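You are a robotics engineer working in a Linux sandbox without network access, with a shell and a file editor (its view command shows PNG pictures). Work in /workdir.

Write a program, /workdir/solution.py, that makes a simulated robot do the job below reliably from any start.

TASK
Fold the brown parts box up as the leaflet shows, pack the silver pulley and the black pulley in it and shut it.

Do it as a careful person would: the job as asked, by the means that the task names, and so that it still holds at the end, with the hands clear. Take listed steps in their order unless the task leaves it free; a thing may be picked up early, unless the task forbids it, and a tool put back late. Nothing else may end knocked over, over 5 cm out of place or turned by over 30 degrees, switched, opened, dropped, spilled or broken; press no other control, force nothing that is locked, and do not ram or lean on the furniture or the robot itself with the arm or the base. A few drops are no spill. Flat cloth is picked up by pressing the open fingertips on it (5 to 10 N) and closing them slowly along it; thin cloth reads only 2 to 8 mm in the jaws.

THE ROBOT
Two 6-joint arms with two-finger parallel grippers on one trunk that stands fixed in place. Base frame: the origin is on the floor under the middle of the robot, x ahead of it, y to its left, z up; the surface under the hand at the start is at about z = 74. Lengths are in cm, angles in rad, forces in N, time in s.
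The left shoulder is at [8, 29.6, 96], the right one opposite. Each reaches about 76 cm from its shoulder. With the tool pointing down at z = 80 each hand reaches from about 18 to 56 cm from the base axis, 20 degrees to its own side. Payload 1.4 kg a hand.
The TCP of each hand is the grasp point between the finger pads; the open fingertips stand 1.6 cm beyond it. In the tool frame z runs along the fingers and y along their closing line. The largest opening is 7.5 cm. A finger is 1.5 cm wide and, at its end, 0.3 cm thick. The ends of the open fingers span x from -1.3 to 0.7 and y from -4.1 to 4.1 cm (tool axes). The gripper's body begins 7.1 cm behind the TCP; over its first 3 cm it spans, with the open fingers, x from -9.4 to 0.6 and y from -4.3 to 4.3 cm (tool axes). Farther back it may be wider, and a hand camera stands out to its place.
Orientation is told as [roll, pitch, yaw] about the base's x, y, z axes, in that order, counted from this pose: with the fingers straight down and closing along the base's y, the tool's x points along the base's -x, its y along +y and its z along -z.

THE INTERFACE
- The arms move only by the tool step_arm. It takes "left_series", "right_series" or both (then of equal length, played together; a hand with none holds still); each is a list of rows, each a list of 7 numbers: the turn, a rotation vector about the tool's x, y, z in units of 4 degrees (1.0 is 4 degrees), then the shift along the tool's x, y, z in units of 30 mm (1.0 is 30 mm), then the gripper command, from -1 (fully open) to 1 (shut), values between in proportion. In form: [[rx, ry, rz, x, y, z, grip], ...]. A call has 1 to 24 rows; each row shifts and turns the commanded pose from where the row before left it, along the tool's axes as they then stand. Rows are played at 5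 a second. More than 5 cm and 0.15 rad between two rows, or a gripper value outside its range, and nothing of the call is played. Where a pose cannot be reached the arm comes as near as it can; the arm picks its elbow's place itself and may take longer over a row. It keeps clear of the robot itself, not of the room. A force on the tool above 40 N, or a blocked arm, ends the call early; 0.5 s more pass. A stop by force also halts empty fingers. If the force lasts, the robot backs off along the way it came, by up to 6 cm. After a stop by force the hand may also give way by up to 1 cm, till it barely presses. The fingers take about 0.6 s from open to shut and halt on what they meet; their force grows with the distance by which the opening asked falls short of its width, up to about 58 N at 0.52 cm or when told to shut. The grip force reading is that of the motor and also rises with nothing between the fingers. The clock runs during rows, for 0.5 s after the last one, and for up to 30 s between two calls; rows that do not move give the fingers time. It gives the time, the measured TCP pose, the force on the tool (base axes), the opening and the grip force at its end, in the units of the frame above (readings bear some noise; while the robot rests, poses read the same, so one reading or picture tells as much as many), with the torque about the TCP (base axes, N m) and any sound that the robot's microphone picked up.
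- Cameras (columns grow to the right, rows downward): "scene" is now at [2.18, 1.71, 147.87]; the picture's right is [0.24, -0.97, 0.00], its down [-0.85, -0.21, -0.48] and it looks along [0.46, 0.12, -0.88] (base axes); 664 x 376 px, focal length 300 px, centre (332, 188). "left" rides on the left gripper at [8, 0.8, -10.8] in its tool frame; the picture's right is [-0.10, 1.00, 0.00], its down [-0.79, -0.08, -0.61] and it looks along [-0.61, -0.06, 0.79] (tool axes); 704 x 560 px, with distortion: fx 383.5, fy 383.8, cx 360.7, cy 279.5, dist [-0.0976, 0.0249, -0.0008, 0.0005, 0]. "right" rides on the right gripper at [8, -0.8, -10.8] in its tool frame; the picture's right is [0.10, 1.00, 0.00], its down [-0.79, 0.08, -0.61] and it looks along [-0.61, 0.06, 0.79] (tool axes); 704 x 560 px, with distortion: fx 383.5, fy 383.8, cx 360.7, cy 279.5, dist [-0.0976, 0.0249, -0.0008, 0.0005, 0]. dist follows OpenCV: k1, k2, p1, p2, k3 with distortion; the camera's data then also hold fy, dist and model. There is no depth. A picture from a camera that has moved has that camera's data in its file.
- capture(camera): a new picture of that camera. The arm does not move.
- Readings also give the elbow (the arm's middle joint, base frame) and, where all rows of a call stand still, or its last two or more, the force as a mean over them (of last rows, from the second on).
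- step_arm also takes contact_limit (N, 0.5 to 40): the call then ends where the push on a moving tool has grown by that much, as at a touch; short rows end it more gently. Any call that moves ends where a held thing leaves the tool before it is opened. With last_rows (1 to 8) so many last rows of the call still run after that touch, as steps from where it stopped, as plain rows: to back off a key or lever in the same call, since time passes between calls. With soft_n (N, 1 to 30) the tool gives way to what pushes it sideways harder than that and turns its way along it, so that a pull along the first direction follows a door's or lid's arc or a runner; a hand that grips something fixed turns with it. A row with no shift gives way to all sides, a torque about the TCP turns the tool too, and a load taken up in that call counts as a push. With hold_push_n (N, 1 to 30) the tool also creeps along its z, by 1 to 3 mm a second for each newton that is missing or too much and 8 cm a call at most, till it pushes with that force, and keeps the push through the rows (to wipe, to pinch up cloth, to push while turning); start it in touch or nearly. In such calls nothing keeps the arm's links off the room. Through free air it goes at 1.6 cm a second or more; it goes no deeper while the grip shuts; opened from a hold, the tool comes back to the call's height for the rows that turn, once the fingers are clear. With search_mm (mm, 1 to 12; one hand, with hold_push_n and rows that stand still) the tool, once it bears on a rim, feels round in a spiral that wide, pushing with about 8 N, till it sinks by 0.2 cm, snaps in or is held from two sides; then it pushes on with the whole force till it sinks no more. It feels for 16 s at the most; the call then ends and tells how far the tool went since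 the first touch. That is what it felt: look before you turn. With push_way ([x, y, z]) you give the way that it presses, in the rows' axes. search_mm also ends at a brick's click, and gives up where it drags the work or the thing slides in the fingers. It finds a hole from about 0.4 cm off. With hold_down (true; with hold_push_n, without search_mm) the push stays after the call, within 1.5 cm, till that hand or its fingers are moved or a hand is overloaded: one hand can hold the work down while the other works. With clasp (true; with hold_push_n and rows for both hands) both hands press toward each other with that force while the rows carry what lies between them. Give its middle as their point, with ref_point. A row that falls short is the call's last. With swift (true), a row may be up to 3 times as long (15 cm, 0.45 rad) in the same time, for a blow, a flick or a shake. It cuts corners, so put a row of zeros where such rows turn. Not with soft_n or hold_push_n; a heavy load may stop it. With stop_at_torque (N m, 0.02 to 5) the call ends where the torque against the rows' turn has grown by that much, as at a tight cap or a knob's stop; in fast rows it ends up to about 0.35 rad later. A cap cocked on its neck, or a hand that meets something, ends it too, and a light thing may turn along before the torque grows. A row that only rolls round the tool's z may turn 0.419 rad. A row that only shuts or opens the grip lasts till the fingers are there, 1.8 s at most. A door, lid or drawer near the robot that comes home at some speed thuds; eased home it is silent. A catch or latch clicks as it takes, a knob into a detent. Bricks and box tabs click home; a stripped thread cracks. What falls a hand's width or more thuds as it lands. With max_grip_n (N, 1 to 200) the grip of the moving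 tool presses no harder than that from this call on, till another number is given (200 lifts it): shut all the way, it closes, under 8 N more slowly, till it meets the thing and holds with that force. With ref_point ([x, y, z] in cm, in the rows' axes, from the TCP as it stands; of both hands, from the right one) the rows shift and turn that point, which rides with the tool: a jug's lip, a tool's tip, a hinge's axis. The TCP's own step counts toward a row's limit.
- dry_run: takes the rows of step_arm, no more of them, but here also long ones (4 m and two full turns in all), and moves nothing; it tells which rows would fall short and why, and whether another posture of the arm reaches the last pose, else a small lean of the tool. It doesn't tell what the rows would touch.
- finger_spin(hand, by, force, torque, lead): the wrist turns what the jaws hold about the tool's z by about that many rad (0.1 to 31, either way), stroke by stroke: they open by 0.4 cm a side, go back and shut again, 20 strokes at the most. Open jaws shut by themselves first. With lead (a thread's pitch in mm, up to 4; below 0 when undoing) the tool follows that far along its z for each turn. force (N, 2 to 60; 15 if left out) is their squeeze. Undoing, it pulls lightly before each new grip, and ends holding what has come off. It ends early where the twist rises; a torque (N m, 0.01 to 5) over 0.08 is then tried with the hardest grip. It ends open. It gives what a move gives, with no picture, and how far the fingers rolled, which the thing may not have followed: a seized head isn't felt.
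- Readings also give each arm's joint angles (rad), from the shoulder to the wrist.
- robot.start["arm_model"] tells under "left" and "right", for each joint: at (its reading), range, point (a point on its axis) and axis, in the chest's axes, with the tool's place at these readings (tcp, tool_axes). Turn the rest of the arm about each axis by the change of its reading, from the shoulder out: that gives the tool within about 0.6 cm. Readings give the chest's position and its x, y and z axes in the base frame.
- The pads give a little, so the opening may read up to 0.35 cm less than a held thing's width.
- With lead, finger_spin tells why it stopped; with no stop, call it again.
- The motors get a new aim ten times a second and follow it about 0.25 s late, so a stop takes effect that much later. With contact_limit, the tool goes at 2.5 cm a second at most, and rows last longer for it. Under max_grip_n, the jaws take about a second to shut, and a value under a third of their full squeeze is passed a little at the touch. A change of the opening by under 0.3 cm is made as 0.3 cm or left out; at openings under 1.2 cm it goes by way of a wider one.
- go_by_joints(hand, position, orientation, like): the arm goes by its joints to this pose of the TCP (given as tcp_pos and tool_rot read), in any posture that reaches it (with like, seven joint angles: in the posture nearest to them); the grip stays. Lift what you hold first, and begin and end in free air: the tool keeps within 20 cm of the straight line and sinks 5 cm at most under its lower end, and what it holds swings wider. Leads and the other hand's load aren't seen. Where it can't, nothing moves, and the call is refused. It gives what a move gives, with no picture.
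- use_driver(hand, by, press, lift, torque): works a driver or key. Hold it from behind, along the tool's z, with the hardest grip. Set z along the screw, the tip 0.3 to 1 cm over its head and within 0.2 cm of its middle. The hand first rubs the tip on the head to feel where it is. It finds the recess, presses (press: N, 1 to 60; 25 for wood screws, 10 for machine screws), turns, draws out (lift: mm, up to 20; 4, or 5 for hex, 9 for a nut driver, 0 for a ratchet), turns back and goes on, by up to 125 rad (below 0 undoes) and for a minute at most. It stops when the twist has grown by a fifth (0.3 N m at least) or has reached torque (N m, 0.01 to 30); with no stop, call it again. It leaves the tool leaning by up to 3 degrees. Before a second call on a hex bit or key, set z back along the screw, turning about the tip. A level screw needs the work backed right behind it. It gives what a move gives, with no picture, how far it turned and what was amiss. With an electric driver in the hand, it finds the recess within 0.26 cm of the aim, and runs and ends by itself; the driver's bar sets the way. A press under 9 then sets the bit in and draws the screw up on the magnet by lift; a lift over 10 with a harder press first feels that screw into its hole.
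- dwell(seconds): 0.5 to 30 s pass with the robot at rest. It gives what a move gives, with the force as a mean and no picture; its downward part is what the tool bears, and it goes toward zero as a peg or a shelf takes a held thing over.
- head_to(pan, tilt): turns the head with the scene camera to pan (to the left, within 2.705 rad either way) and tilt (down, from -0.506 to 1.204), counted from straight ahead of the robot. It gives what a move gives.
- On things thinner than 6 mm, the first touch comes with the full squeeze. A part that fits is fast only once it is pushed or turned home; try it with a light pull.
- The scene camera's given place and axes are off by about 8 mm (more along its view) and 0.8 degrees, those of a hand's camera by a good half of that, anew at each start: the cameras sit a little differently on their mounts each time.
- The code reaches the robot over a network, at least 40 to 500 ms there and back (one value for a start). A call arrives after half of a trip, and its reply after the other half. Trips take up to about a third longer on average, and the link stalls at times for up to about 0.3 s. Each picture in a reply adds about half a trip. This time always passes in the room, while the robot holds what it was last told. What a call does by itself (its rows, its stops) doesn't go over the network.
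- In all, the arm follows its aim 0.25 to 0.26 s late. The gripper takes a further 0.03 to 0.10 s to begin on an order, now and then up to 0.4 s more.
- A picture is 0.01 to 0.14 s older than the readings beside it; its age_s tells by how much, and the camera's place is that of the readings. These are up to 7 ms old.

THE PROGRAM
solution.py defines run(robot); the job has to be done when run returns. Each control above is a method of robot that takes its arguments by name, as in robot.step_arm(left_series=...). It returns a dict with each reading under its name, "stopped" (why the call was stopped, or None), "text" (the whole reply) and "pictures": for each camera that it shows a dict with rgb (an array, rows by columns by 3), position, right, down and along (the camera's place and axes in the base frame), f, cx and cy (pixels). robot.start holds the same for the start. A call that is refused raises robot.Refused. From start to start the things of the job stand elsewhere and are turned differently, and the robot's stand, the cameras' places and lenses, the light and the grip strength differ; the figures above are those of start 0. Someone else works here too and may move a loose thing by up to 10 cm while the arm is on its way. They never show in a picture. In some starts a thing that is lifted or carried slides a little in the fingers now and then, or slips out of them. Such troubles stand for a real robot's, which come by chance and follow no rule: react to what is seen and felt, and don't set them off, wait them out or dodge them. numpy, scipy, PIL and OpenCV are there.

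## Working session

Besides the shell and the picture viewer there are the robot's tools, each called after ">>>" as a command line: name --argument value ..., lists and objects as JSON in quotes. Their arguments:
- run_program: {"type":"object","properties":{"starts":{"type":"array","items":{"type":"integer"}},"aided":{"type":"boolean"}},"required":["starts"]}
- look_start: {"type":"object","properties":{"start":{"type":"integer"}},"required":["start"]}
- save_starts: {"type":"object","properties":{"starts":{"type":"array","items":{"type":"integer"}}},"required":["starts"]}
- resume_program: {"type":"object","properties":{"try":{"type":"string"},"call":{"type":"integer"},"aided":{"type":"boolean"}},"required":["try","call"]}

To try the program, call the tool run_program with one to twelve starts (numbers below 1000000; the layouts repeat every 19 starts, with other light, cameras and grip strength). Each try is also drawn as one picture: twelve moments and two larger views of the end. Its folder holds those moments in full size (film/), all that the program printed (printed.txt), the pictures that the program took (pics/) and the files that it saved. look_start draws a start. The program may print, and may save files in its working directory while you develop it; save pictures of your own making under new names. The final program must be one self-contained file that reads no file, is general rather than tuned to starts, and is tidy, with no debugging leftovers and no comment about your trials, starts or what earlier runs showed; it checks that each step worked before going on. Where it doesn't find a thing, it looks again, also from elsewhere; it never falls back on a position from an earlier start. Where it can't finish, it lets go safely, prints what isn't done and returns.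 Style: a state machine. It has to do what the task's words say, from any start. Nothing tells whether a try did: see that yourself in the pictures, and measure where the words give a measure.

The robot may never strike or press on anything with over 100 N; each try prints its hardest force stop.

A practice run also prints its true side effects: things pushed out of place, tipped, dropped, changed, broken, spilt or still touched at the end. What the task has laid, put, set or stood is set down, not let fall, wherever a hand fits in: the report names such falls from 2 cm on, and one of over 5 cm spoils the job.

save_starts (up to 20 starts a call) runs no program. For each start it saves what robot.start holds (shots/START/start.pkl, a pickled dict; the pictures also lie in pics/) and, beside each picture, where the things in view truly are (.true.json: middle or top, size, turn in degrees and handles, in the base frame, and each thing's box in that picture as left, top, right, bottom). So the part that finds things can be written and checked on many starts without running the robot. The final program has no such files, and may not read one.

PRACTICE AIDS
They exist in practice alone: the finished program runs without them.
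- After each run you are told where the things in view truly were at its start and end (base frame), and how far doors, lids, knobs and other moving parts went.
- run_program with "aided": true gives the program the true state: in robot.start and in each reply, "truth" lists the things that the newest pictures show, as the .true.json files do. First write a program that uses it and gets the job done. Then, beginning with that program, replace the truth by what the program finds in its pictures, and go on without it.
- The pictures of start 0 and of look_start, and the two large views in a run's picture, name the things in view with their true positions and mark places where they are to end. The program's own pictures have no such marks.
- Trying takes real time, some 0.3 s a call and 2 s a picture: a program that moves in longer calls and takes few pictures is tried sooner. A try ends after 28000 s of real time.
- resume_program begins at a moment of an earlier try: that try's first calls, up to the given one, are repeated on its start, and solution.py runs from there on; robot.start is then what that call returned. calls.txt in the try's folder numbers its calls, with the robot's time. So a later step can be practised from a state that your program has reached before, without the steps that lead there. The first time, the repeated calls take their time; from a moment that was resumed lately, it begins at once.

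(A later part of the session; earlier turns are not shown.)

>>> run_program --starts '[11]' --aided true

```text
start 11: the program ran to its end; ended at 15 s after 18 calls; force stops 0; side effects: none; picture: runs/002_start11/film.png
truly, at the start (base frame, cm): brown parts box middle [47.7, 7.2, 74.1], turned 7.0 degrees; silver pulley middle [63.7, -22.3, 75.3], turned -145.0 degrees; brown parts box inside top [47.7, 7.3, 74.3], turned 7.0 degrees; black pulley middle [45.5, -20.2, 75.3], turned -8.0 degrees; brown parts box left front ear middle [38.0, -4.3, 74.1], turned to 0.0 degrees (shut 90.0, open 0.0); brown parts box lid flap middle [44.3, 35.9, 74.1], turned to 0.0 degrees (shut 90.0, open 0.0); brown parts box left lid wing middle [35.2, 25.8, 74.1], turned to 0.0 degrees (shut 90.0, open 0.0); brown parts box inner wall middle [49.5, -7.4, 74.1], turned to 0.0 degrees (shut 90.0, open 0.0); brown parts box wall top middle [49.2, -5.2, 74.1], turned to 0.0 degrees (shut 90.0, open 0.0); brown parts box front wall middle [49.0, -2.9, 74.1], turned to -0.0 degrees (shut 90.0, open 0.0); brown parts box lid middle [45.4, 26.8, 74.1], turned to 0.0 degrees (shut 90.0, open 0.0); brown parts box left side middle [36.7, 5.8, 74.1], turned to 0.0 degrees (shut 90.0, open 0.0); brown parts box left back ear middle [35.5, 15.8, 74.1], turned to 0.0 degrees (shut 90.0, open 0.0); brown parts box right lid wing middle [55.4, 28.2, 74.1], turned to 0.0 degrees (shut 90.0, open 0.0); brown parts box back wall middle [46.5, 17.2, 74.1], turned to -0.0 degrees (shut 90.0, open 0.0); brown parts box right front ear middle [60.0, -1.7, 74.1], turned to 0.0 degrees (shut 90.0, open 0.0)
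truly, at the end (base frame, cm): brown parts box middle [47.7, 7.2, 74.1], turned 7.0 degrees; silver pulley middle [63.7, -22.3, 75.3], turned -145.0 degrees; brown parts box inside top [47.7, 7.3, 74.3], turned 7.0 degrees; black pulley middle [45.5, -20.2, 75.3], turned -8.0 degrees; brown parts box lid flap middle [44.3, 35.9, 74.1], turned to 0.0 degrees (shut 90.0, open 0.0); brown parts box left front ear middle [38.0, -4.3, 74.1], turned to 0.0 degrees (shut 90.0, open 0.0); brown parts box inner wall middle [49.5, -7.4, 74.1], turned to 0.0 degrees (shut 90.0, open 0.0); brown parts box wall top middle [49.2, -5.2, 74.1], turned to 0.0 degrees (shut 90.0, open 0.0); brown parts box right lid wing middle [55.4, 28.2, 74.1], turned to 0.0 degrees (shut 90.0, open 0.0); brown parts box front wall middle [49.0, -2.9, 74.1], turned to -0.0 degrees (shut 90.0, open 0.0); brown parts box lid middle [45.4, 26.8, 74.1], turned to 0.0 degrees (shut 90.0, open 0.0); brown parts box left side middle [36.7, 5.8, 74.1], turned to 0.0 degrees (shut 90.0, open 0.0); brown parts box left lid wing middle [35.2, 25.8, 74.1], turned to 0.0 degrees (shut 90.0, open 0.0); brown parts box right front ear middle [60.0, -1.7, 74.1], turned to 0.0 degrees (shut 90.0, open 0.0); brown parts box right back ear middle [57.5, 18.5, 74.1], turned to 0.0 degrees (shut 90.0, open 0.0); brown parts box back wall middle [46.5, 17.2, 74.1], turned to -0.0 degrees (shut 90.0, open 0.0)
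truly, parts that move: brown parts box left front ear turns from 90 (shut) to 0 (open) degrees: 0 at the start, 0 to 0 on the way, 0 at the end; brown parts box lid flap turns from 90 (shut) to 0 (open) degrees: 0 at the start, 0 to 0 on the way, 0 at the end; brown parts box left lid wing turns from 90 (shut) to 0 (open) degrees: 0 at the start, 0 to 0 on the way, 0 at the end; brown parts box inner wall turns from 90 (shut) to 0 (open) degrees: 0 at the start, 0 to 0 on the way, 0 at the end; brown parts box wall top turns from 90 (shut) to 0 (open) degrees: 0 at the start, 0 to 0 on the way, 0 at the end; brown parts box front wall turns from 90 (shut) to 0 (open) degrees: -0 at the start, -0 to -0 on the way, -0 at the end; brown parts box lid turns from 90 (shut) to 0 (open) degrees: 0 at the start, 0 to 0 on the way, 0 at the end; brown parts box left side turns from 90 (shut) to 0 (open) degrees: 0 at the start, 0 to 0 on the way, 0 at the end
, 5.0, 2.6], "yaw": -8.0, "tilt": 0, "foot_top_z": [74.0, 76.6]}, {"name": "brown parts box lid flap", "centre": [44.3, 35.9, 74.1], "handles": [[44.2, 36.6, 74.1]], "moves": "turns", "axis": [0.99, 0.12, 0.0], "pivot": [44.4, 34.3, 74.1], "now": 0.0, "shut_open": [90.0, 0.0]}, {"name": "brown parts box left front ear", "centre": [38.0, -4.3, 74.1], "handles": [[39.0, -6.0, 74.1]], "moves": "turns", "axis": [-0.99, -0.12, 0.0], "pivot": [37.6, -1.9, 74.1], "now": 0.0, "shut_open": [90.0, 0.0]}, {"name": "brown parts box inner wall", "centre": [49.5, -7.4, 74.1], "handles": [[49.6, -8.5, 74.1]], "moves": "turns", "axis": [-0.99, -0.12, 0.0], "pivot": [49.3, -5.5, 74.1], "now": 0.0, "shut_open": [90.0, 0.0]}, {"name": "brown parts box wall top", "centre": [49.2, -5.2, 74.1], "moves": "turns", "axis": [-0.99, -0.12, 0.0], "pivot":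 [49.2, -4.8, 74.1], "now": 0.0, "shut_open": [90.0, 0.0]}, {"name": "brown parts box right lid wing", "centre": [55.4, 28.2, 74.1], "handles": [[56.1, 29.2, 74.1]], "moves": "turns", "axis": [0.12, -0.99, 0.0], "pivot": [54.0, 27.8, 74.1], "now": 0.0, "shut_open": [90.0, 0.0]}, {"name": "brown parts box front wall", "centre": [49.0, -2.9, 74.1], "moves": "turns", "axis": [-0.99, -0.12, 0.0], "pivot": [48.7, -0.9, 74.1], "now": -0.0, "shut_open": [90.0, 0.0]}, {"name": "brown parts box lid", "centre": [45.4, 26.8, 74.1], "moves": "turns", "axis": [0.99, 0.12, 0.0], "pivot": [46.3, 19.1, 74.1], "now": 0.0, "shut_open": [90.0, 0.0]}, {"name": "brown parts box left side", "centre": [36.7, 5.8, 74.1], "moves": "turns", "axis": [-0.12, 0.99, 0.0], "pivot": [38.7, 6.1, 74.1], "now": 0.0, "shut_open": [90.0, 0.0]}, {"name": "brown parts box left lid wing", "centre": [35.2, 25.8, 74.1], "handles": [[34.3, 26.5, 74.1]], "moves": "turns", "axis": [-0.12, 0.99, 0.0], "pivot": [36.7, 25.7, 74.1], "now": 0.0, "shut_open": [90.0, 0.0]}, {"name": "brown parts box right front ear", "centre": [60.0, -1.7, 74.1], "handles": [[59.8, -3.5, 74.1]], "moves": "turns", "axis": [-0.99, -0.12, 0.0], "pivot": [59.8, 0.8, 74.1], "now": 0.0, "shut_open": [90.0, 0.0]}, {"name": "brown parts box right back ear", "centre": [57.5, 18.5, 74.1], "handles": [[56.9, 20.0, 74.1]], "moves": "turns", "axis": [0.99, 0.12, 0.0], "pivot": [57.9, 16.3, 74.1], "now": 0.0, "shut_open": [90.0, 0.0]}, {"name": "brown parts box back wall", "centre": [46.5, 17.2, 74.1], "moves": "turns", "axis": [0.99, 0.12, 0.0], "pivot": [46.8, 15.3, 74.1], "now": -0.0, "shut_open": [90.0, 0.0]}]
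```

```bash
cd /workdir; ls runs/002_start11 runs/002_start11/*/; grep -v '^\[{' runs/002_start11/printed.txt | cut -c1-300; cat runs/002_start11/calls.txt | cut -c1-200
```

```text
runs/002_start11:
calls.txt
film
film.png
pics
printed.txt
solution.py

runs/002_start11/film/:
00_0s.png
01_0s.png
02_6s.png
03_6s.png
04_6s.png
05_12s.png
06_12s.png
07_15s.png
08_15s.png
09_15s.png
10_15s.png
11_15s.png

runs/002_start11/pics/:
000_left.json
000_left.png
000_right.json
000_right.png
000_scene.json
000_scene.png
002_left.json
002_left.png
004_left.json
004_left.png
007_left.json
007_left.png
009_left.json
009_left.png
011_left.json
011_left.png
013_left.json
013_left.png
015_left.json
015_left.png
018_left.json
018_left.png
020_scene.json
020_scene.png
left [ 40.  15. 100.] [0, -0.5, 0] -> [39.77, 14.99, 100.0] [0.003, -0.491, -0.009] None []
clock: 2.8
left_tcp_pos: [39.77, 14.99, 100.0]
left_tool_rot: [0.003, -0.491, -0.009]
left_ft_force: [-2.6, 2.7, -2.6]
left_moment: [-0.02, 0.03, -0.08]
left_width: 7.51
left_gripper_force: 0.1
left_joint angles: [0.466, 0.113, 0.0, 1.649, 0.932, 1.784, 0.41]
left_elbow: [10.52, 27.69, 122.22]
right_tcp_pos: [33.76, -20.29, 95.26]
right_tool_rot: [0.003, 0.002, 0.002]
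right_ft_force: [-0.3, 0.5, 0.3]
right_moment: [-0.04, 0.0, -0.03]
right_width: 7.51
right_gripper_force: 0.0
right_joint angles: [0.291, 0.248, 0.0, 1.655, 1.239, 1.566, 0.29]
right_elbow: [14.1, -27.6, 121.61]
left joints allow a turn about the tool's z of: [2.618, -1.571]
chest position: [0.01, 0.0, 95.97]
chest axes: [[1.0, 0.0, 0.0], [0.0, 1.0, 0.0], [0.0, 0.0, 1.0]]
head pan, tilt: [0.002, 1.004]
taken
left [58.  8. 98.] [0, -0.7, 0] -> [57.77, 7.98, 98.23] [-0.005, -0.702, 0.0] None []
left [ 66.  10. 100.] [0, -0.9, 0] -> [65.66, 9.77, 100.16] [-0.007, -0.896, 0.003] None []
left [ 66.  -2. 100.] [0, -0.9, 0] -> [65.95, 8.79, 100.26] [-0.003, -0.904, 0.002] None []
left [ 66. -10. 100.] [0, -0.9, 0] -> [65.76, 8.23, 100.14] [-0.003, -0.904, 0.0] None []
left [ 45.  10. 100.] [0, 0.3, 0] -> [63.47, 10.23, 99.48] [0.007, -0.785, -0.01] None []
left [45.  2. 88.] [0, 0.3, 0] -> [63.75, 10.14, 100.14] [-0.003, -0.803, -0.004] None []
left [42. 25. 88.] [0, 0.3, 0] -> [62.49, 33.01, 96.61] [-0.003, -0.782, 0.002] None []
left [30. 45. 98.] [0, 0, 0] -> [48.22, 53.1, 91.16] [0.011, -1.098, -0.009] None []
1 2.8 s step_arm
2 2.8 s capture
3 4.8 s step_arm
4 4.9 s capture
5 6.1 s step_arm
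6 6.1 s capture
7 6.9 s step_arm
8 7.0 s capture
9 7.8 s step_arm
10 7.8 s capture
11 8.9 s step_arm
12 9.0 s capture
13 9.8 s step_arm
14 9.8 s capture
15 12.0 s step_arm
16 12.1 s capture
17 14.5 s step_arm
18 14.5 s capture
```

View /workdir/runs/002_start11/film.png

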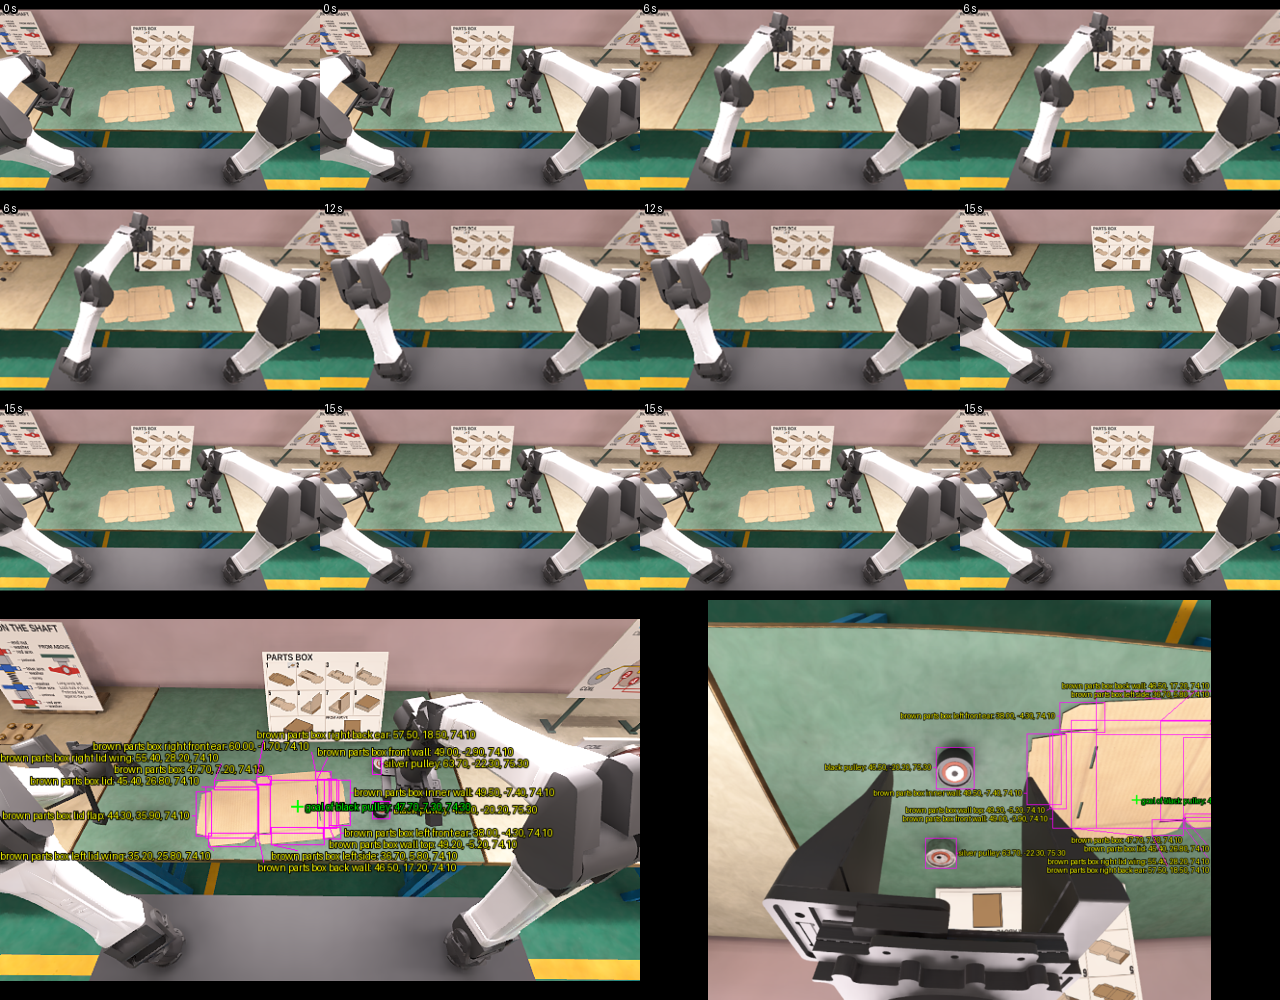

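```bash
cd /workdir; python3 -c "
from PIL import Image
ims=[Image.open(f'runs/002_start11/pics/{n}_left.png').rotate(180) for n in ['002','004','007','013']]
im=Image.new('RGB',(1408,1120))
for j,i in enumerate(ims): im.paste(i,((j%2)*704,(j//2)*560))
im.save('w/a.png')
"; grep -v '^\[{' runs/002_start11/printed.txt | wc
```

```text
     31     251    1588
```

View /workdir/w/a.png

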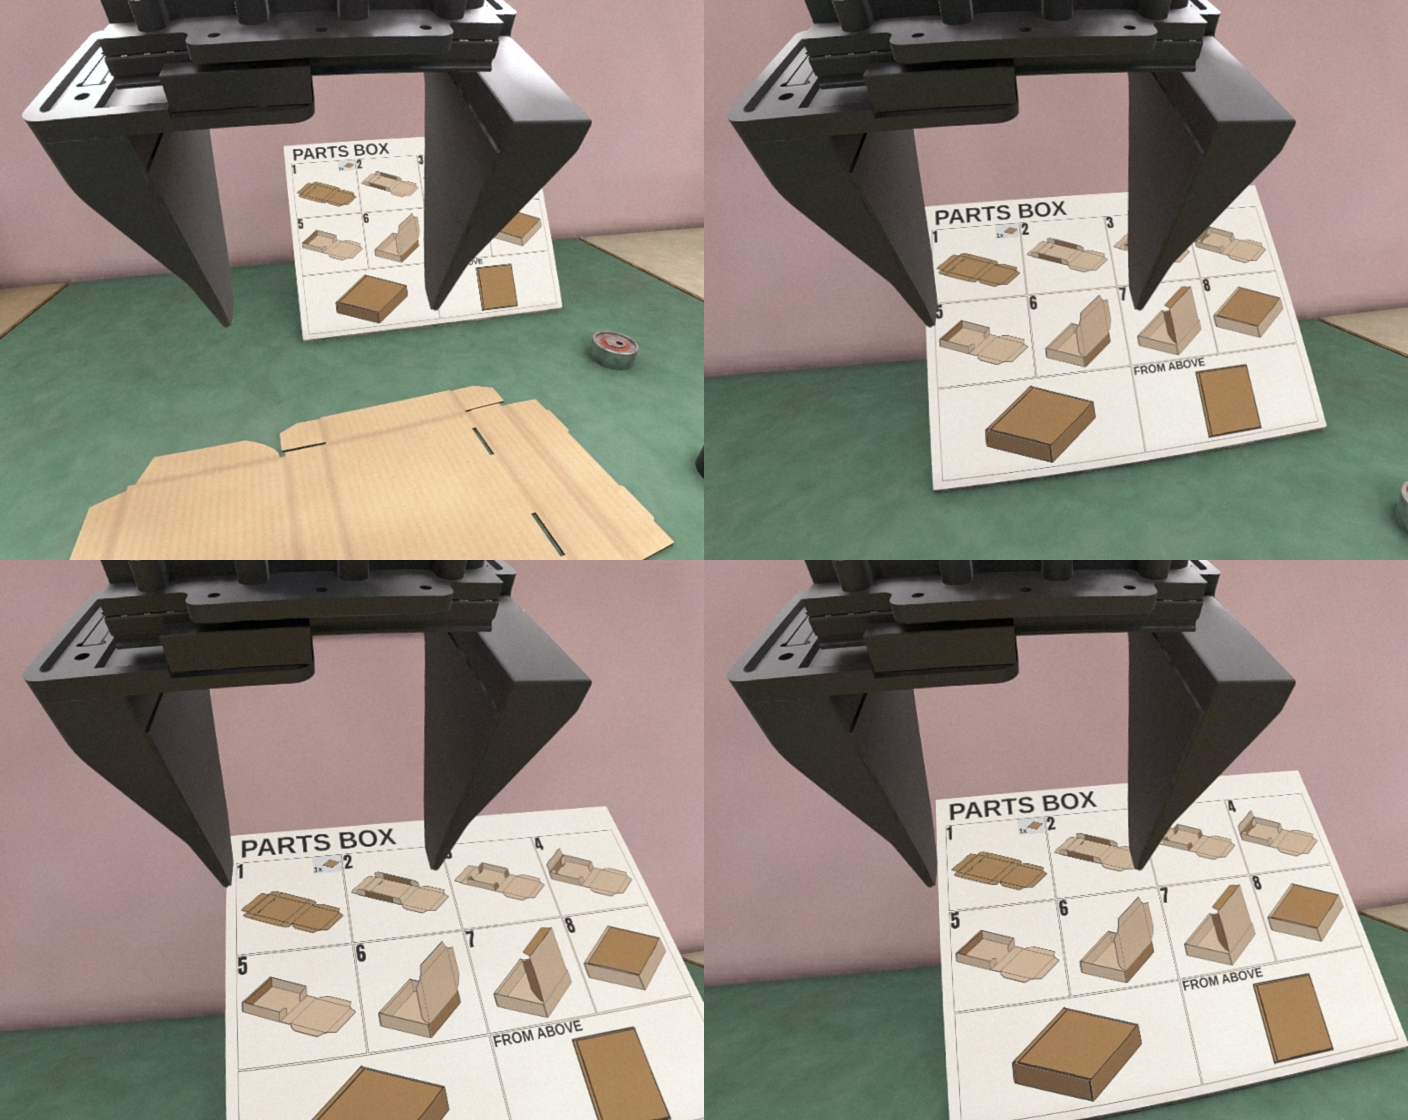

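```bash
cd /workdir; python3 -c "
from PIL import Image
im=Image.open(f'runs/002_start11/pics/007_left.png').rotate(180).crop((225,250,700,520)).resize((1900,1080),Image.LANCZOS)
im.save('w/a.png')
"; python3 - <<'EOF'
import json,numpy as np
# blank geometry in box frame, averaged over all saved starts
acc={}
for i in range(19):
    T={}
    for c in ['scene','left','right']:
        for t in json.load(open(f'/workdir/shots/{i}/pics/000_{c}.true.json'))['things']: T[t['name']]=t
    b=T['brown parts box']; c=np.array(b['centre'][:2]); 
    if 'brown parts box left side' in T and 'brown parts box right side' in T and 'brown parts box lid' in T and 'brown parts box inner wall' in T:
        pass
    y=np.radians(b['yaw']); R=np.array([[np.cos(y),np.sin(y)],[-np.sin(y),np.cos(y)]])
    for n,t in T.items():
        if n.startswith('brown parts box '):
            for k in ['centre','pivot','top']:
                if k in t: acc.setdefault((n[16:],k),[]).append(R@(np.array(t[k][:2])-c))
            if 'handles' in t: acc.setdefault((n[16:],'handle'),[]).append(R@(np.array(t['handles'][0][:2])-c))
for k in sorted(acc): print(k,np.mean(acc[k],0).round(2),np.std(acc[k],0).round(2),len(acc[k]))
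EOF
```

```text
('back wall', 'centre') [ 0.   10.13] [0.07 0.04] 19
('back wall', 'pivot') [0.01 8.16] [0.07 0.05] 19
('front wall', 'centre') [ -0.   -10.13] [0.05 0.03] 17
('front wall', 'pivot') [ 0.   -8.16] [0.02 0.04] 17
('inner wall', 'centre') [ 1.000e-02 -1.465e+01] [0.04 0.05] 14
('inner wall', 'handle') [  0.   -15.76] [0.06 0.03] 14
('inner wall', 'pivot') [  0.   -12.73] [0.05 0.04] 14
('inside', 'top') [-0.01  0.17] [0.03 0.05] 19
('left back ear', 'centre') [-11.07  10.04] [0.07 0.07] 18
('left back ear', 'handle') [-10.27  11.67] [0.07 0.05] 18
('left back ear', 'pivot') [-11.17   7.82] [0.05 0.07] 18
('left front ear', 'centre') [-11.08 -10.24] [0.06 0.08] 16
('left front ear', 'handle') [-10.28 -12.06] [0.05 0.07] 16
('left front ear', 'pivot') [-11.18  -7.81] [0.04 0.08] 16
('left lid wing', 'centre') [-10.17  19.98] [0.11 0.07] 18
('left lid wing', 'handle') [-11.    20.83] [0.12 0.06] 18
('left lid wing', 'pivot') [-8.7  19.73] [0.09 0.06] 18
('left side', 'centre') [-1.111e+01  1.000e-02] [0.03 0.07] 18
('left side', 'pivot') [-9.14  0.02] [0.04 0.06] 18
('lid', 'centre') [ 0.   19.73] [0.1  0.03] 19
('lid', 'pivot') [ 0.   12.05] [0.07 0.04] 19
('lid flap', 'centre') [ 0.05 28.87] [0.12 0.04] 7
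('lid flap', 'handle') [ 0.03 29.65] [0.12 0.02] 7
('lid flap', 'pivot') [1.000e-02 2.734e+01] [0.11 0.03] 7
('right back ear', 'centre') [11.08 10.05] [0.06 0.06] 15
('right back ear', 'handle') [10.69 11.69] [0.06 0.05] 15
('right back ear', 'pivot') [11.17  7.83] [0.06 0.05] 15
('right front ear', 'centre') [ 11.1  -10.24] [0.03 0.05] 10
('right front ear', 'handle') [ 10.67 -12.04] [0.04 0.05] 10
('right front ear', 'pivot') [11.17 -7.8 ] [0.04 0.06] 10
('right lid wing', 'centre') [10.17 19.99] [0.09 0.07] 11
('right lid wing', 'handle') [10.98 20.82] [0.09 0.06] 11
('right lid wing', 'pivot') [ 8.67 19.72] [0.11 0.04] 11
('right side', 'centre') [11.12  0.  ] [0.03 0.05] 16
('right side', 'pivot') [9.15 0.  ] [0.05 0.06] 16
('wall top', 'centre') [-1.000e-02 -1.241e+01] [0.05 0.05] 17
('wall top', 'pivot') [  0.   -12.07] [0.05 0.05] 17
```

View /workdir/w/a.png

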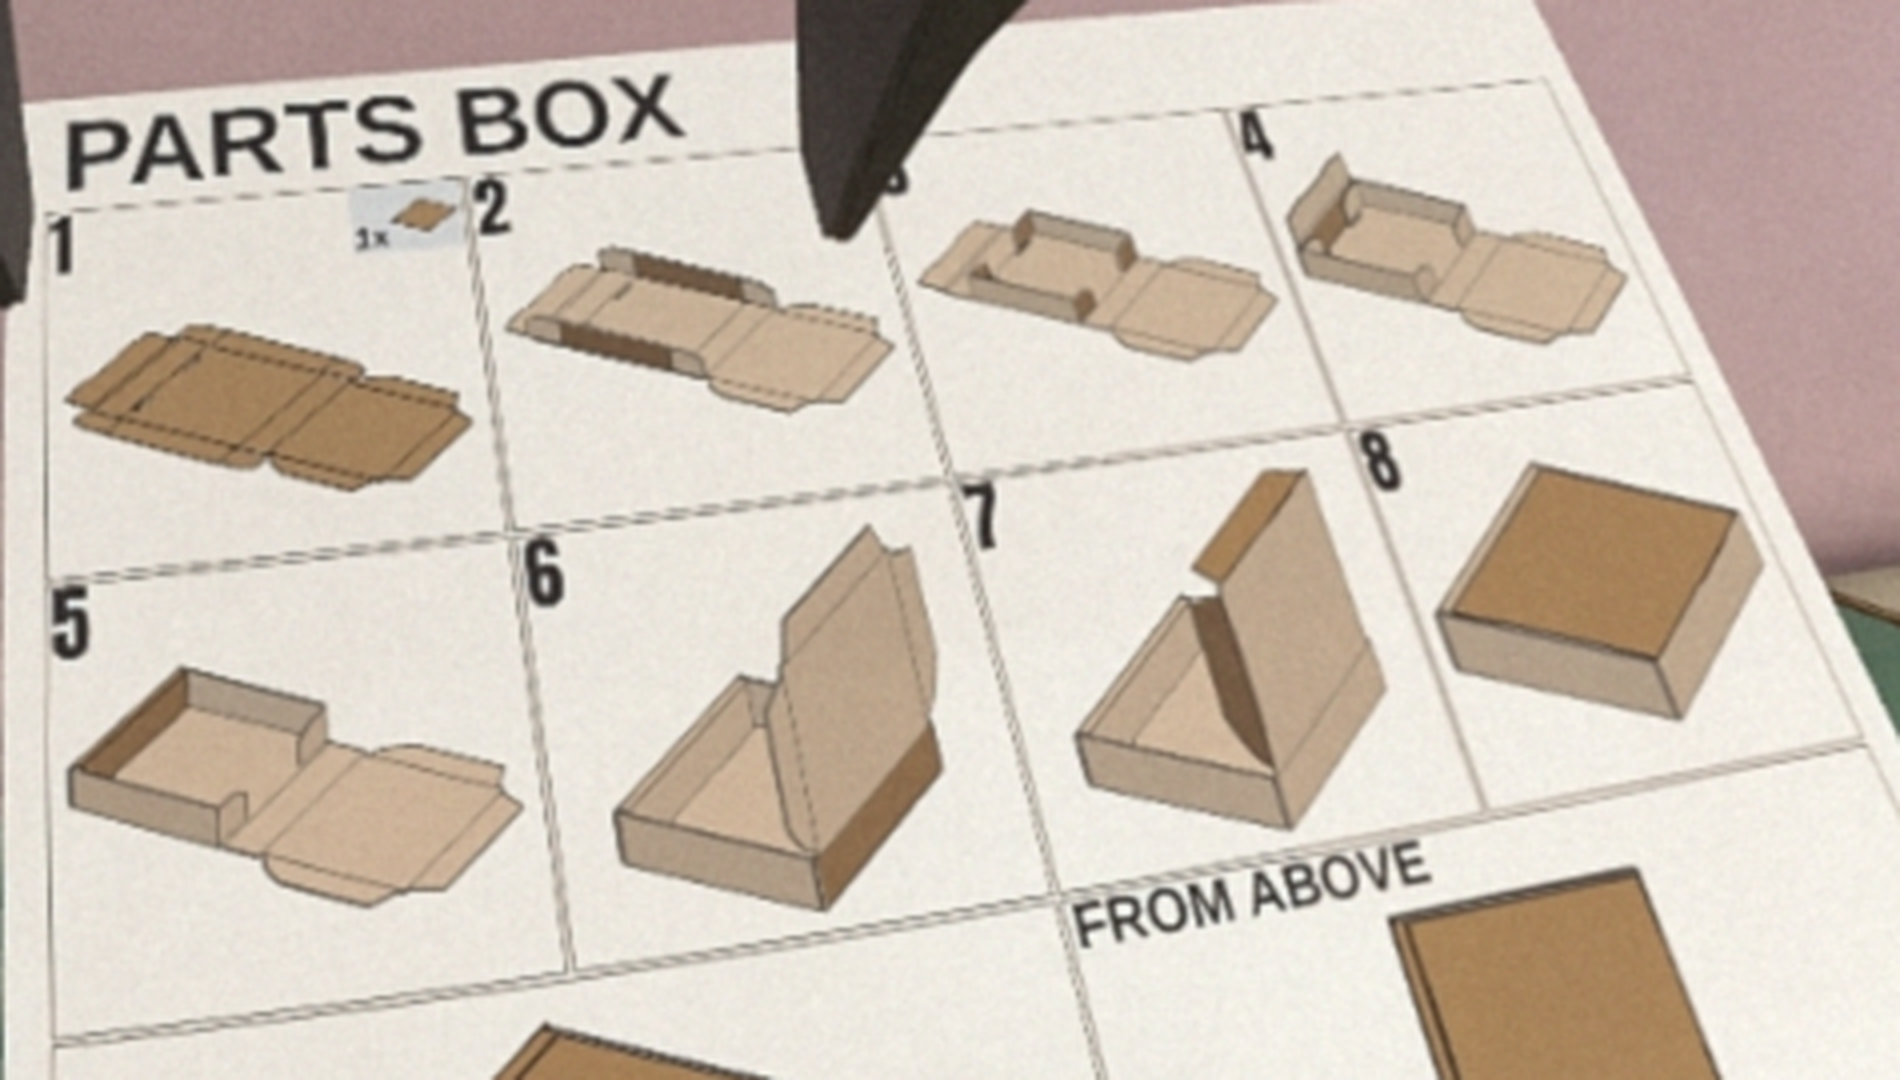

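```bash
cd /workdir; cat > w/kin.py <<'EOF'
import numpy as np, math
from scipy.spatial.transform import Rotation as Rot
R0 = np.diag([-1., 1., -1.])
def rpy2R(r): return Rot.from_euler('xyz', r).as_matrix() @ R0
def R2rpy(R): return Rot.from_matrix(R @ R0).as_euler('xyz')
def fk_model(m, q, chest=np.array([0,0,96.])):
    R=np.eye(3); t=np.zeros(3); pts=[]
    for a,p,at,qi in zip(m['axis'],m['point'],m['at'],q):
        a=np.array(a);p=np.array(p)
        pts.append(R@p+t+chest)
        if not a.any(): continue
        Ri=Rot.from_rotvec(a/np.linalg.norm(a)*(qi-at)).as_matrix()
        t=R@(p-Ri@p)+t; R=R@Ri
    return R@np.array(m['tcp'])+t+chest, R@np.array(m['tool_axes']).T, pts
EOF
python3 - <<'EOF'
import sys; sys.path.insert(0,'/workdir/w')
from kin import *
import pickle
np.set_printoptions(precision=3,suppress=True)
for s in (0,5,11):
    d=pickle.load(open(f'/workdir/shots/{s}/start.pkl','rb'))
    for h in ('left','right'):
        m=d['arm_model'][h]
        p,R,pts=fk_model(m,[0,0,0,math.pi/2,math.pi/2,math.pi/2,0])
        print(s,h,p,R.ravel(),np.array(pts).ravel())
for s in range(19):
    d=pickle.load(open(f'/workdir/shots/{s}/start.pkl','rb'))
    print(s,d['left_tcp_pos'],d['left_tool_rot'],d['right_tcp_pos'],d['chest position'],d['head pan, tilt'],d['pictures']['scene']['position'],d['pictures']['scene']['f'],d['pictures']['left']['f'],d['pictures']['left']['rgb'].shape,d['pictures']['scene']['rgb'].shape)
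EOF
```

```text
0 left [ 28.095  30.002 104.369] [-1.  0.  0.  0.  1. -0. -0. -0. -1.] [  6.     30.     91.91    7.998  29.995  96.      7.998  29.995  96.
   7.994  29.995 122.398  32.498  29.994 128.402  36.448  29.997 121.
  32.497  29.996 117.472]
0 right [ 28.095 -29.999 104.374] [-1. -0. -0.  0.  1.  0.  0.  0. -1.] [  6.    -30.     91.91    7.997 -30.     96.      7.997 -30.     96.
   8.003 -29.997 122.396  32.498 -29.996 128.403  36.449 -30.001 121.003
  32.491 -29.998 117.473]
5 left [ 28.101  29.994 104.372] [-1. -0. -0. -0.  1. -0.  0.  0. -1.] [  6.     30.     91.91    8.001  29.993  96.      8.001  29.993  96.
   8.005  29.996 122.396  32.505  30.    128.397  36.447  29.997 120.994
  32.502  29.998 117.466]
5 right [ 28.096 -29.995 104.368] [-1. -0. -0. -0.  1. -0.  0. -0. -1.] [  6.    -30.     91.91    8.    -29.997  96.      8.    -29.997  96.
   7.999 -30.003 122.396  32.499 -29.997 128.398  36.452 -29.996 120.998
  32.498 -29.994 117.468]
11 left [ 28.102  30.007 104.374] [-1.  0. -0.  0.  1.  0.  0.  0. -1.] [  6.     30.     91.91    7.999  29.997  96.      7.999  29.997  96.
   7.997  30.    122.401  32.503  29.997 128.396  36.449  30.005 120.995
  32.499  30.001 117.466]
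11 right [ 28.104 -29.996 104.37 ] [-1. -0.  0. -0.  1.  0. -0.  0. -1.] [  6.    -30.     91.91    8.006 -29.996  96.      8.006 -29.996  96.
   8.003 -29.998 122.398  32.503 -30.001 128.399  36.445 -30.002 121.003
  32.497 -30.001 117.469]
0 [31.11, 24.11, 95.11] [-0.007, 0.0, 0.0] [29.65, -40.69, 98.09] [0.01, 0.02, 96.0] [0.246, 1.073] [  2.18   1.71 147.87] 299.7 383.5 (560, 704, 3) (376, 664, 3)
1 [34.44, 19.43, 95.24] [0.004, -0.002, 0.0] [27.62, -44.17, 99.2] [0.01, 0.0, 96.0] [0.342, 1.194] [  1.07   2.02 147.08] 239.8 383.5 (560, 704, 3) (376, 664, 3)
2 [27.36, 1.58, 95.33] [-0.003, -0.007, -0.003] [30.62, -24.83, 102.69] [0.01, 0.0, 95.98] [-0.201, 1.087] [  2.14  -1.37 147.76] 274.6 383.5 (560, 704, 3) (376, 664, 3)
3 [29.92, 25.6, 98.31] [-0.005, 0.0, 0.0] [37.55, -45.0, 95.04] [-0.01, 0.0, 95.99] [0.33, 1.094] [  1.86   2.21 147.72] 234.5 383.5 (560, 704, 3) (376, 664, 3)
4 [26.05, 8.02, 101.75] [-0.007, 0.002, -0.003] [25.69, -47.11, 99.05] [0.0, 0.0, 96.0] [-0.106, 1.059] [  2.46  -0.76 147.97] 300.5 383.5 (560, 704, 3) (376, 664, 3)
5 [26.65, 45.52, 101.88] [0.014, -0.003, 0.003] [32.07, -53.09, 95.19] [0.0, -0.0, 95.99] [-0.346, 1.089] [  1.87  -2.33 147.76] 232.8 383.5 (560, 704, 3) (376, 664, 3)
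6 [30.76, 13.09, 95.13] [0.001, -0.005, -0.004] [28.47, -17.56, 100.44] [0.01, 0.0, 95.99] [-0.232, 1.133] [  1.76  -1.51 147.46] 266.7 383.5 (560, 704, 3) (376, 664, 3)
7 [32.94, 21.82, 95.22] [0.003, -0.003, -0.002] [34.58, -50.1, 95.18] [0.01, -0.01, 96.0] [-0.086, 1.005] [  2.86  -0.63 148.35] 224.9 383.5 (560, 704, 3) (376, 664, 3)
8 [26.19, 7.96, 101.15] [0.004, -0.004, -0.004] [29.96, -14.79, 97.59] [0.01, -0.02, 96.0] [-0.169, 1.086] [  2.2   -1.16 147.77] 276.9 383.5 (560, 704, 3) (376, 664, 3)
9 [28.86, 30.29, 95.17] [-0.012, 0.019, 0.0] [30.5, -38.94, 95.06] [0.0, -0.0, 95.99] [0.408, 1.072] [  1.83   2.79 147.87] 258.6 383.5 (560, 704, 3) (376, 664, 3)
10 [31.27, 11.84, 98.31] [0.004, -0.004, -0.003] [25.53, -47.36, 100.64] [0.01, 0.01, 95.99] [-0.365, 1.14] [  1.44  -2.31 147.42] 265.5 383.5 (560, 704, 3) (376, 664, 3)
11 [28.23, 43.49, 95.11] [0.01, 0.005, 0.004] [33.76, -20.28, 95.26] [0.01, 0.0, 95.97] [0.002, 1.004] [  2.91   0.01 148.37] 278.3 383.5 (560, 704, 3) (376, 664, 3)
12 [26.0, 8.6, 99.55] [0.004, -0.003, -0.002] [34.58, -19.14, 95.24] [0.02, -0.01, 96.0] [-0.234, 1.114] [  1.9   -1.55 147.59] 256.8 383.5 (560, 704, 3) (376, 664, 3)
13 [30.84, 12.76, 95.16] [-0.008, -0.004, -0.002] [31.86, -53.29, 95.2] [-0.0, 0.0, 96.0] [0.147, 1.201] [  1.31   0.87 147.04] 273.7 383.5 (560, 704, 3) (376, 664, 3)
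14 [30.77, 13.0, 95.16] [-0.005, 0.0, -0.002] [33.81, -51.03, 95.2] [-0.0, -0.01, 95.98] [-0.23, 1.086] [  2.13  -1.58 147.78] 240.5 383.5 (560, 704, 3) (376, 664, 3)
15 [29.77, 25.74, 97.98] [-0.006, 0.002, -0.002] [29.25, -41.78, 94.96] [0.01, 0.0, 96.0] [-0.005, 1.164] [  1.67  -0.03 147.25] 275.4 383.5 (560, 704, 3) (376, 664, 3)
16 [37.93, 18.59, 95.28] [0.0, -0.012, 0.0] [30.29, -14.02, 98.33] [0.01, 0.02, 95.99] [-0.115, 1.155] [  1.69  -0.73 147.32] 312.5 383.5 (560, 704, 3) (376, 664, 3)
17 [31.67, 23.64, 100.06] [0.004, -0.002, 0.0] [36.99, -45.94, 94.95] [0.0, 0.0, 96.02] [0.211, 1.136] [  1.75   1.36 147.44] 246.2 383.5 (560, 704, 3) (376, 664, 3)
18 [27.27, 44.71, 101.47] [0.01, -0.002, 0.004] [30.99, -54.11, 95.3] [0.01, -0.01, 96.0] [0.192, 1.127] [  1.84   1.25 147.5 ] 227.9 383.5 (560, 704, 3) (376, 664, 3)
```

```bash
cd /workdir; cat >> w/kin.py <<'EOF'

LO=np.array([-2.583,-1.536,0.035,-1.536,0.035,-2.059]); HI=np.array([3.019,2.059,3.054,1.536,3.107,2.059])
def Rx(a): c,s=math.cos(a),math.sin(a); return np.array([[1,0,0],[0,c,-s],[0,s,c]])
def Ry(a): c,s=math.cos(a),math.sin(a); return np.array([[c,0,s],[0,1,0],[-s,0,c]])
def Rz(a): c,s=math.cos(a),math.sin(a); return np.array([[c,-s,0],[s,c,0],[0,0,1]])
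def fk(h,q):
    s=1 if h=='left' else -1
    A=Rz(-s*q[0]); p0=np.array([6,30*s,96.])+A@[2,0,0]
    A=A@Ry(q[1]); p1=p0+A@[0,0,26.4]
    A=A@Ry(q[2]-math.pi/2); p2=p1+A@[24.5,0,6]
    A=A@Ry(q[3]-math.pi/2); p3=p2+A@[0,0,-7.4]
    A=A@Rx(s*(q[4]-math.pi/2))@Rz(s*q[5])
    return p3+A@[-4.4,0,-16.63], A@R0, (p0,p1,p2,p3)
def ik(h,p,R):
    s=1 if h=='left' else -1
    A=R@R0
    W=p-A@[-4.4,0,-16.63]-[6,30*s,96]
    az=math.atan2(W[1],W[0]); B=Rz(-az)@A
    # B = Ry(t) Rx(a) Rz(b)
    a=math.asin(np.clip(-B[1,2],-1,1)); t=math.atan2(B[0,2],B[2,2]); b=math.atan2(B[1,0],B[1,1])
    r=math.hypot(W[0],W[1])-2+7.4*math.sin(t); z=W[2]+7.4*math.cos(t)
    L1,L2=26.4,math.hypot(24.5,6); d=math.hypot(r,z)
    c=(d*d-L1*L1-L2*L2)/(2*L1*L2)
    e=math.acos(np.clip(c,-1,1))
    q2=math.atan2(r,z)-math.atan2(L2*math.sin(e),L1+L2*math.cos(e))
    q3=e+math.atan2(6,24.5)
    q=np.array([-s*az,q2,q3,t-q2-q3+math.pi,s*a+math.pi/2,s*b])
    return q, L1+L2-d
def margin(h,p,R):
    q,sl=ik(h,p,R)
    return min(np.min(q-LO),np.min(HI-q),sl/10)
EOF
python3 - <<'EOF'
import sys; sys.path.insert(0,'/workdir/w')
from kin import *
import pickle
np.set_printoptions(precision=3,suppress=True,linewidth=200)
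d=pickle.load(open(f'/workdir/shots/9/start.pkl','rb'))
for h in ('left','right'):
    q=np.delete(d[h+'_joint angles'],2)
    p,R,_=fk(h,q); print(p,R2rpy(R),d[h+'_tcp_pos'],d[h+'_tool_rot'],ik(h,p,R),q)
print(ik('left',np.array([63.47,10.23,99.48]),rpy2R([0,-.785,0])))
print(ik('left',np.array([65.8,8.23,100.14]),rpy2R([0,-.9,0])))
for yaw in (0,-45,-90,-135):
    print('left yaw',yaw)
    for x in range(60,14,-5):
        print(x,' '.join('%5.2f'%margin('left',np.array([x,y,75.6]),rpy2R([0,0,np.radians(yaw)])) for y in range(30,-25,-5)))
EOF
```

```text
[28.884 30.284 95.179] [-0.011  0.019 -0.   ] [28.86, 30.29, 95.17] [-0.012, 0.019, 0.0] (array([-0.017,  0.028,  1.913,  1.22 ,  1.56 , -0.017]), 17.018277315421948) [-0.017  0.028  1.913  1.22   1.56  -0.017]
[ 30.511 -38.979  95.085] [-0.013 -0.001 -0.004] [30.5, -38.94, 95.06] [-0.012, 0.0, -0.002] (array([-0.295,  0.119,  1.815,  1.203,  1.583, -0.291]), 15.184468496958345) [-0.295  0.119  1.815  1.203  1.583 -0.291]
(array([0.385, 1.016, 0.393, 0.986, 1.839, 0.279]), 0.14997105639798747)
(array([0.414, 1.115, 0.24 , 0.929, 1.892, 0.267]), -0.14491489358174903)
left yaw 0
60 -0.49 -0.51 -0.57 -0.68 -0.82 -1.00 -1.21 -1.46 -1.73 -2.02 -2.33
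55  0.01 -0.01 -0.08 -0.20 -0.35 -0.55 -0.77 -1.03 -1.32 -1.63 -1.96
50  0.51  0.48  0.41  0.28  0.11 -0.10 -0.34 -0.62 -0.93 -1.26 -1.61
45  0.77  0.76  0.73  0.68  0.57  0.34  0.07 -0.23 -0.55 -0.90 -1.27
40  0.91  0.90  0.88  0.84  0.77  0.69  0.48  0.15 -0.19 -0.56 -0.95
35  0.99  1.01  1.00  0.96  0.90  0.82  0.72  0.51  0.14 -0.25 -0.66
30  0.76  0.78  0.83  0.93  1.00  0.93  0.83  0.71  0.44  0.03 -0.40
25  0.54  0.56  0.63  0.73  0.86  1.01  0.92  0.81  0.67  0.28 -0.17
20  0.33  0.36  0.44  0.55  0.70  0.88  0.99  0.88  0.75  0.49  0.02
15  0.14  0.17  0.27  0.40  0.57  0.75  0.91  0.85  0.81  0.65  0.17
left yaw -45
60 -0.37 -0.42 -0.51 -0.64 -0.81 -1.01 -1.25 -1.51 -1.80 -2.11 -2.45
55  0.13  0.08 -0.02 -0.17 -0.35 -0.57 -0.82 -1.10 -1.41 -1.74 -2.09
50  0.63  0.57  0.46  0.30  0.10 -0.14 -0.41 -0.71 -1.03 -1.38 -1.75
45  0.81  0.79  0.75  0.69  0.54  0.29 -0.01 -0.33 -0.68 -1.04 -1.43
40  0.94  0.92  0.89  0.83  0.76  0.66  0.38  0.03 -0.34 -0.72 -1.13
35  0.93  0.98  1.00  0.95  0.88  0.79  0.68  0.37 -0.03 -0.43 -0.85
30  0.71  0.75  0.83  0.95  0.98  0.90  0.79  0.65  0.26 -0.17 -0.61
25  0.49  0.55  0.64  0.76  0.92  0.98  0.87  0.75  0.50  0.05 -0.40
20  0.29  0.36  0.46  0.60  0.77  0.97  0.94  0.82  0.67  0.24 -0.23
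15  0.10  0.18  0.31  0.47  0.65  0.86  0.99  0.87  0.72  0.39 -0.10
left yaw -90
60 -0.07 -0.13 -0.24 -0.39 -0.57 -0.80 -1.05 -1.33 -1.64 -1.97 -2.31
55  0.43  0.36  0.24  0.08 -0.12 -0.36 -0.64 -0.94 -1.26 -1.61 -1.97
50  0.59  0.70  0.67  0.54  0.32  0.06 -0.23 -0.56 -0.90 -1.26 -1.64
45  0.60  0.72  0.83  0.76  0.68  0.46  0.15 -0.19 -0.56 -0.94 -1.34
40  0.62  0.76  0.89  0.89  0.82  0.72  0.51  0.15 -0.24 -0.65 -1.06
35  0.64  0.80  0.94  1.00  0.93  0.83  0.72  0.46  0.05 -0.38 -0.81
30  0.58  0.64  0.74  0.87  1.01  0.92  0.81  0.68  0.30 -0.14 -0.59
25  0.38  0.45  0.56  0.70  0.87  1.00  0.89  0.76  0.52  0.06 -0.41
20  0.19  0.27  0.40  0.56  0.74  0.95  0.94  0.82  0.66  0.21 -0.27
15  0.01  0.12  0.28  0.46  0.65  0.86  0.98  0.86  0.71  0.33 -0.16
left yaw -135
60 -0.24 -0.14 -0.05 -0.05 -0.24 -0.46 -0.72 -1.01 -1.32 -1.65 -2.00
55 -0.23 -0.12 -0.02  0.08  0.17 -0.03 -0.31 -0.61 -0.94 -1.30 -1.67
50 -0.22 -0.10  0.01  0.12  0.22  0.31  0.09 -0.24 -0.59 -0.96 -1.35
45 -0.21 -0.07  0.05  0.17  0.27  0.37  0.45  0.11 -0.26 -0.65 -1.06
40 -0.20 -0.04  0.10  0.23  0.35  0.44  0.52  0.44  0.05 -0.37 -0.79
35 -0.18  0.01  0.17  0.31  0.43  0.53  0.61  0.68  0.32 -0.11 -0.56
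30 -0.15  0.07  0.26  0.42  0.54  0.63  0.71  0.77  0.56  0.10 -0.36
25 -0.10  0.17  0.39  0.55  0.67  0.76  0.83  0.83  0.68  0.28 -0.19
20 -0.02  0.14  0.28  0.44  0.63  0.84  0.96  0.88  0.74  0.42 -0.07
15 -0.10  0.01  0.18  0.36  0.56  0.77  1.00  0.91  0.77  0.50  0.01
```

```bash
cd /workdir; cat > w/dev.py <<'EOF'

import json, pickle
np.set_printoptions(precision=2,suppress=True,linewidth=200)
STD=('clock','left_','right_','chest','head pan','left joints','right joints')
def notes(r): return ' | '.join(l for l in r['text'].split('\n') if not l.startswith(STD))
def pose(rd, h): return np.array(rd[h+'_tcp_pos'], float), rpy2R(rd[h+'_tool_rot'])
def rows_to(p, R, p1, R1, grip, step=3.0, astep=0.12, nmin=1):
    rv = Rot.from_matrix(R.T @ R1).as_rotvec()
    n = max(nmin, int(math.ceil(np.linalg.norm(p1-p)/step)), int(math.ceil(np.linalg.norm(rv)/astep)))
    rows = []; Rk = R.copy(); dR = Rot.from_rotvec(rv/n).as_matrix()
    for k in range(n):
        d = Rk.T @ (p1-p)/n
        rows.append([*(rv/n/math.radians(4)), *(d/3.0), grip]); Rk = Rk @ dR
    return [[float(v) for v in r] for r in rows]
EOF
cat w/kin.py w/dev.py > solution.py; cat >> solution.py <<'EOF'
def run(robot):
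    rd = robot.start
    cmd = {h: pose(rd, h) for h in ('left','right')}
    def go(h, p1, rpy, grip=1, **kw):
        p1 = np.array(p1, float); R1 = rpy2R(rpy)
        rows = rows_to(*cmd[h], p1, R1, grip)
        for i in range(0, len(rows), 24):
            r = robot.step_arm(**{h+'_series': rows[i:i+24]}, **kw)
        cmd[h] = (p1, R1)
        print(r['clock'],h, p1, rpy, '-> err', np.array(r[h+'_tcp_pos'])-p1, np.array(r[h+'_tool_rot'])-rpy, 'F',r[h+'_ft_force'], r[h+'_width'], r['stopped'], notes(r))
        return r
    def cap(c):
        r=robot.capture(camera=c); pickle.dump({k:v for k,v in r.items()},open('cap%03d.pkl'%cap.n,'wb')); cap.n+=1
    cap.n=0
    go('right',[28,-35,98],[0,0,0])
    for p,pitch in (([30,18,92],0.3),([30,3,86],0.3),([30,14,86],0.3),([30,28,86],0.3),([24,3,86],0.3),([24,14,86],0.3),([24,28,86],0.3),([36,3,86],0.3),([36,18,86],0.3),([36,32,86],0.3)):
        go('left',p,[0,pitch,0]); cap('left')
    go('left',[30,30,85],[0,0,0])
    for k in range(4):
        go('left',[30,30,85],[0,0,0])
    for k in range(6):
        go('left',[30,30,85+(k%2)*3],[0,0,0])
    for k in range(8):
        go('left',[30+0.2*k,30,85],[0,0,0])
    go('right',[35,-35,80],[0,0,0])
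    go('right',[38,-8,80],[0,0,0])
    for z in (77,76.5,76,75.5,75,74.5,74,73.5,73.5,73.5,74.5,75.5,76.5,80):
        go('right',[38,-8,z],[0,0,0])
    go('right',[38,-8,74],[0,0,0],contact_limit=5)
    go('right',[38,-8,74],[0,0,0])
    go('right',[38,-8,79],[0,0,0])
    cap('right')
EOF
```

```text
(no output)
```

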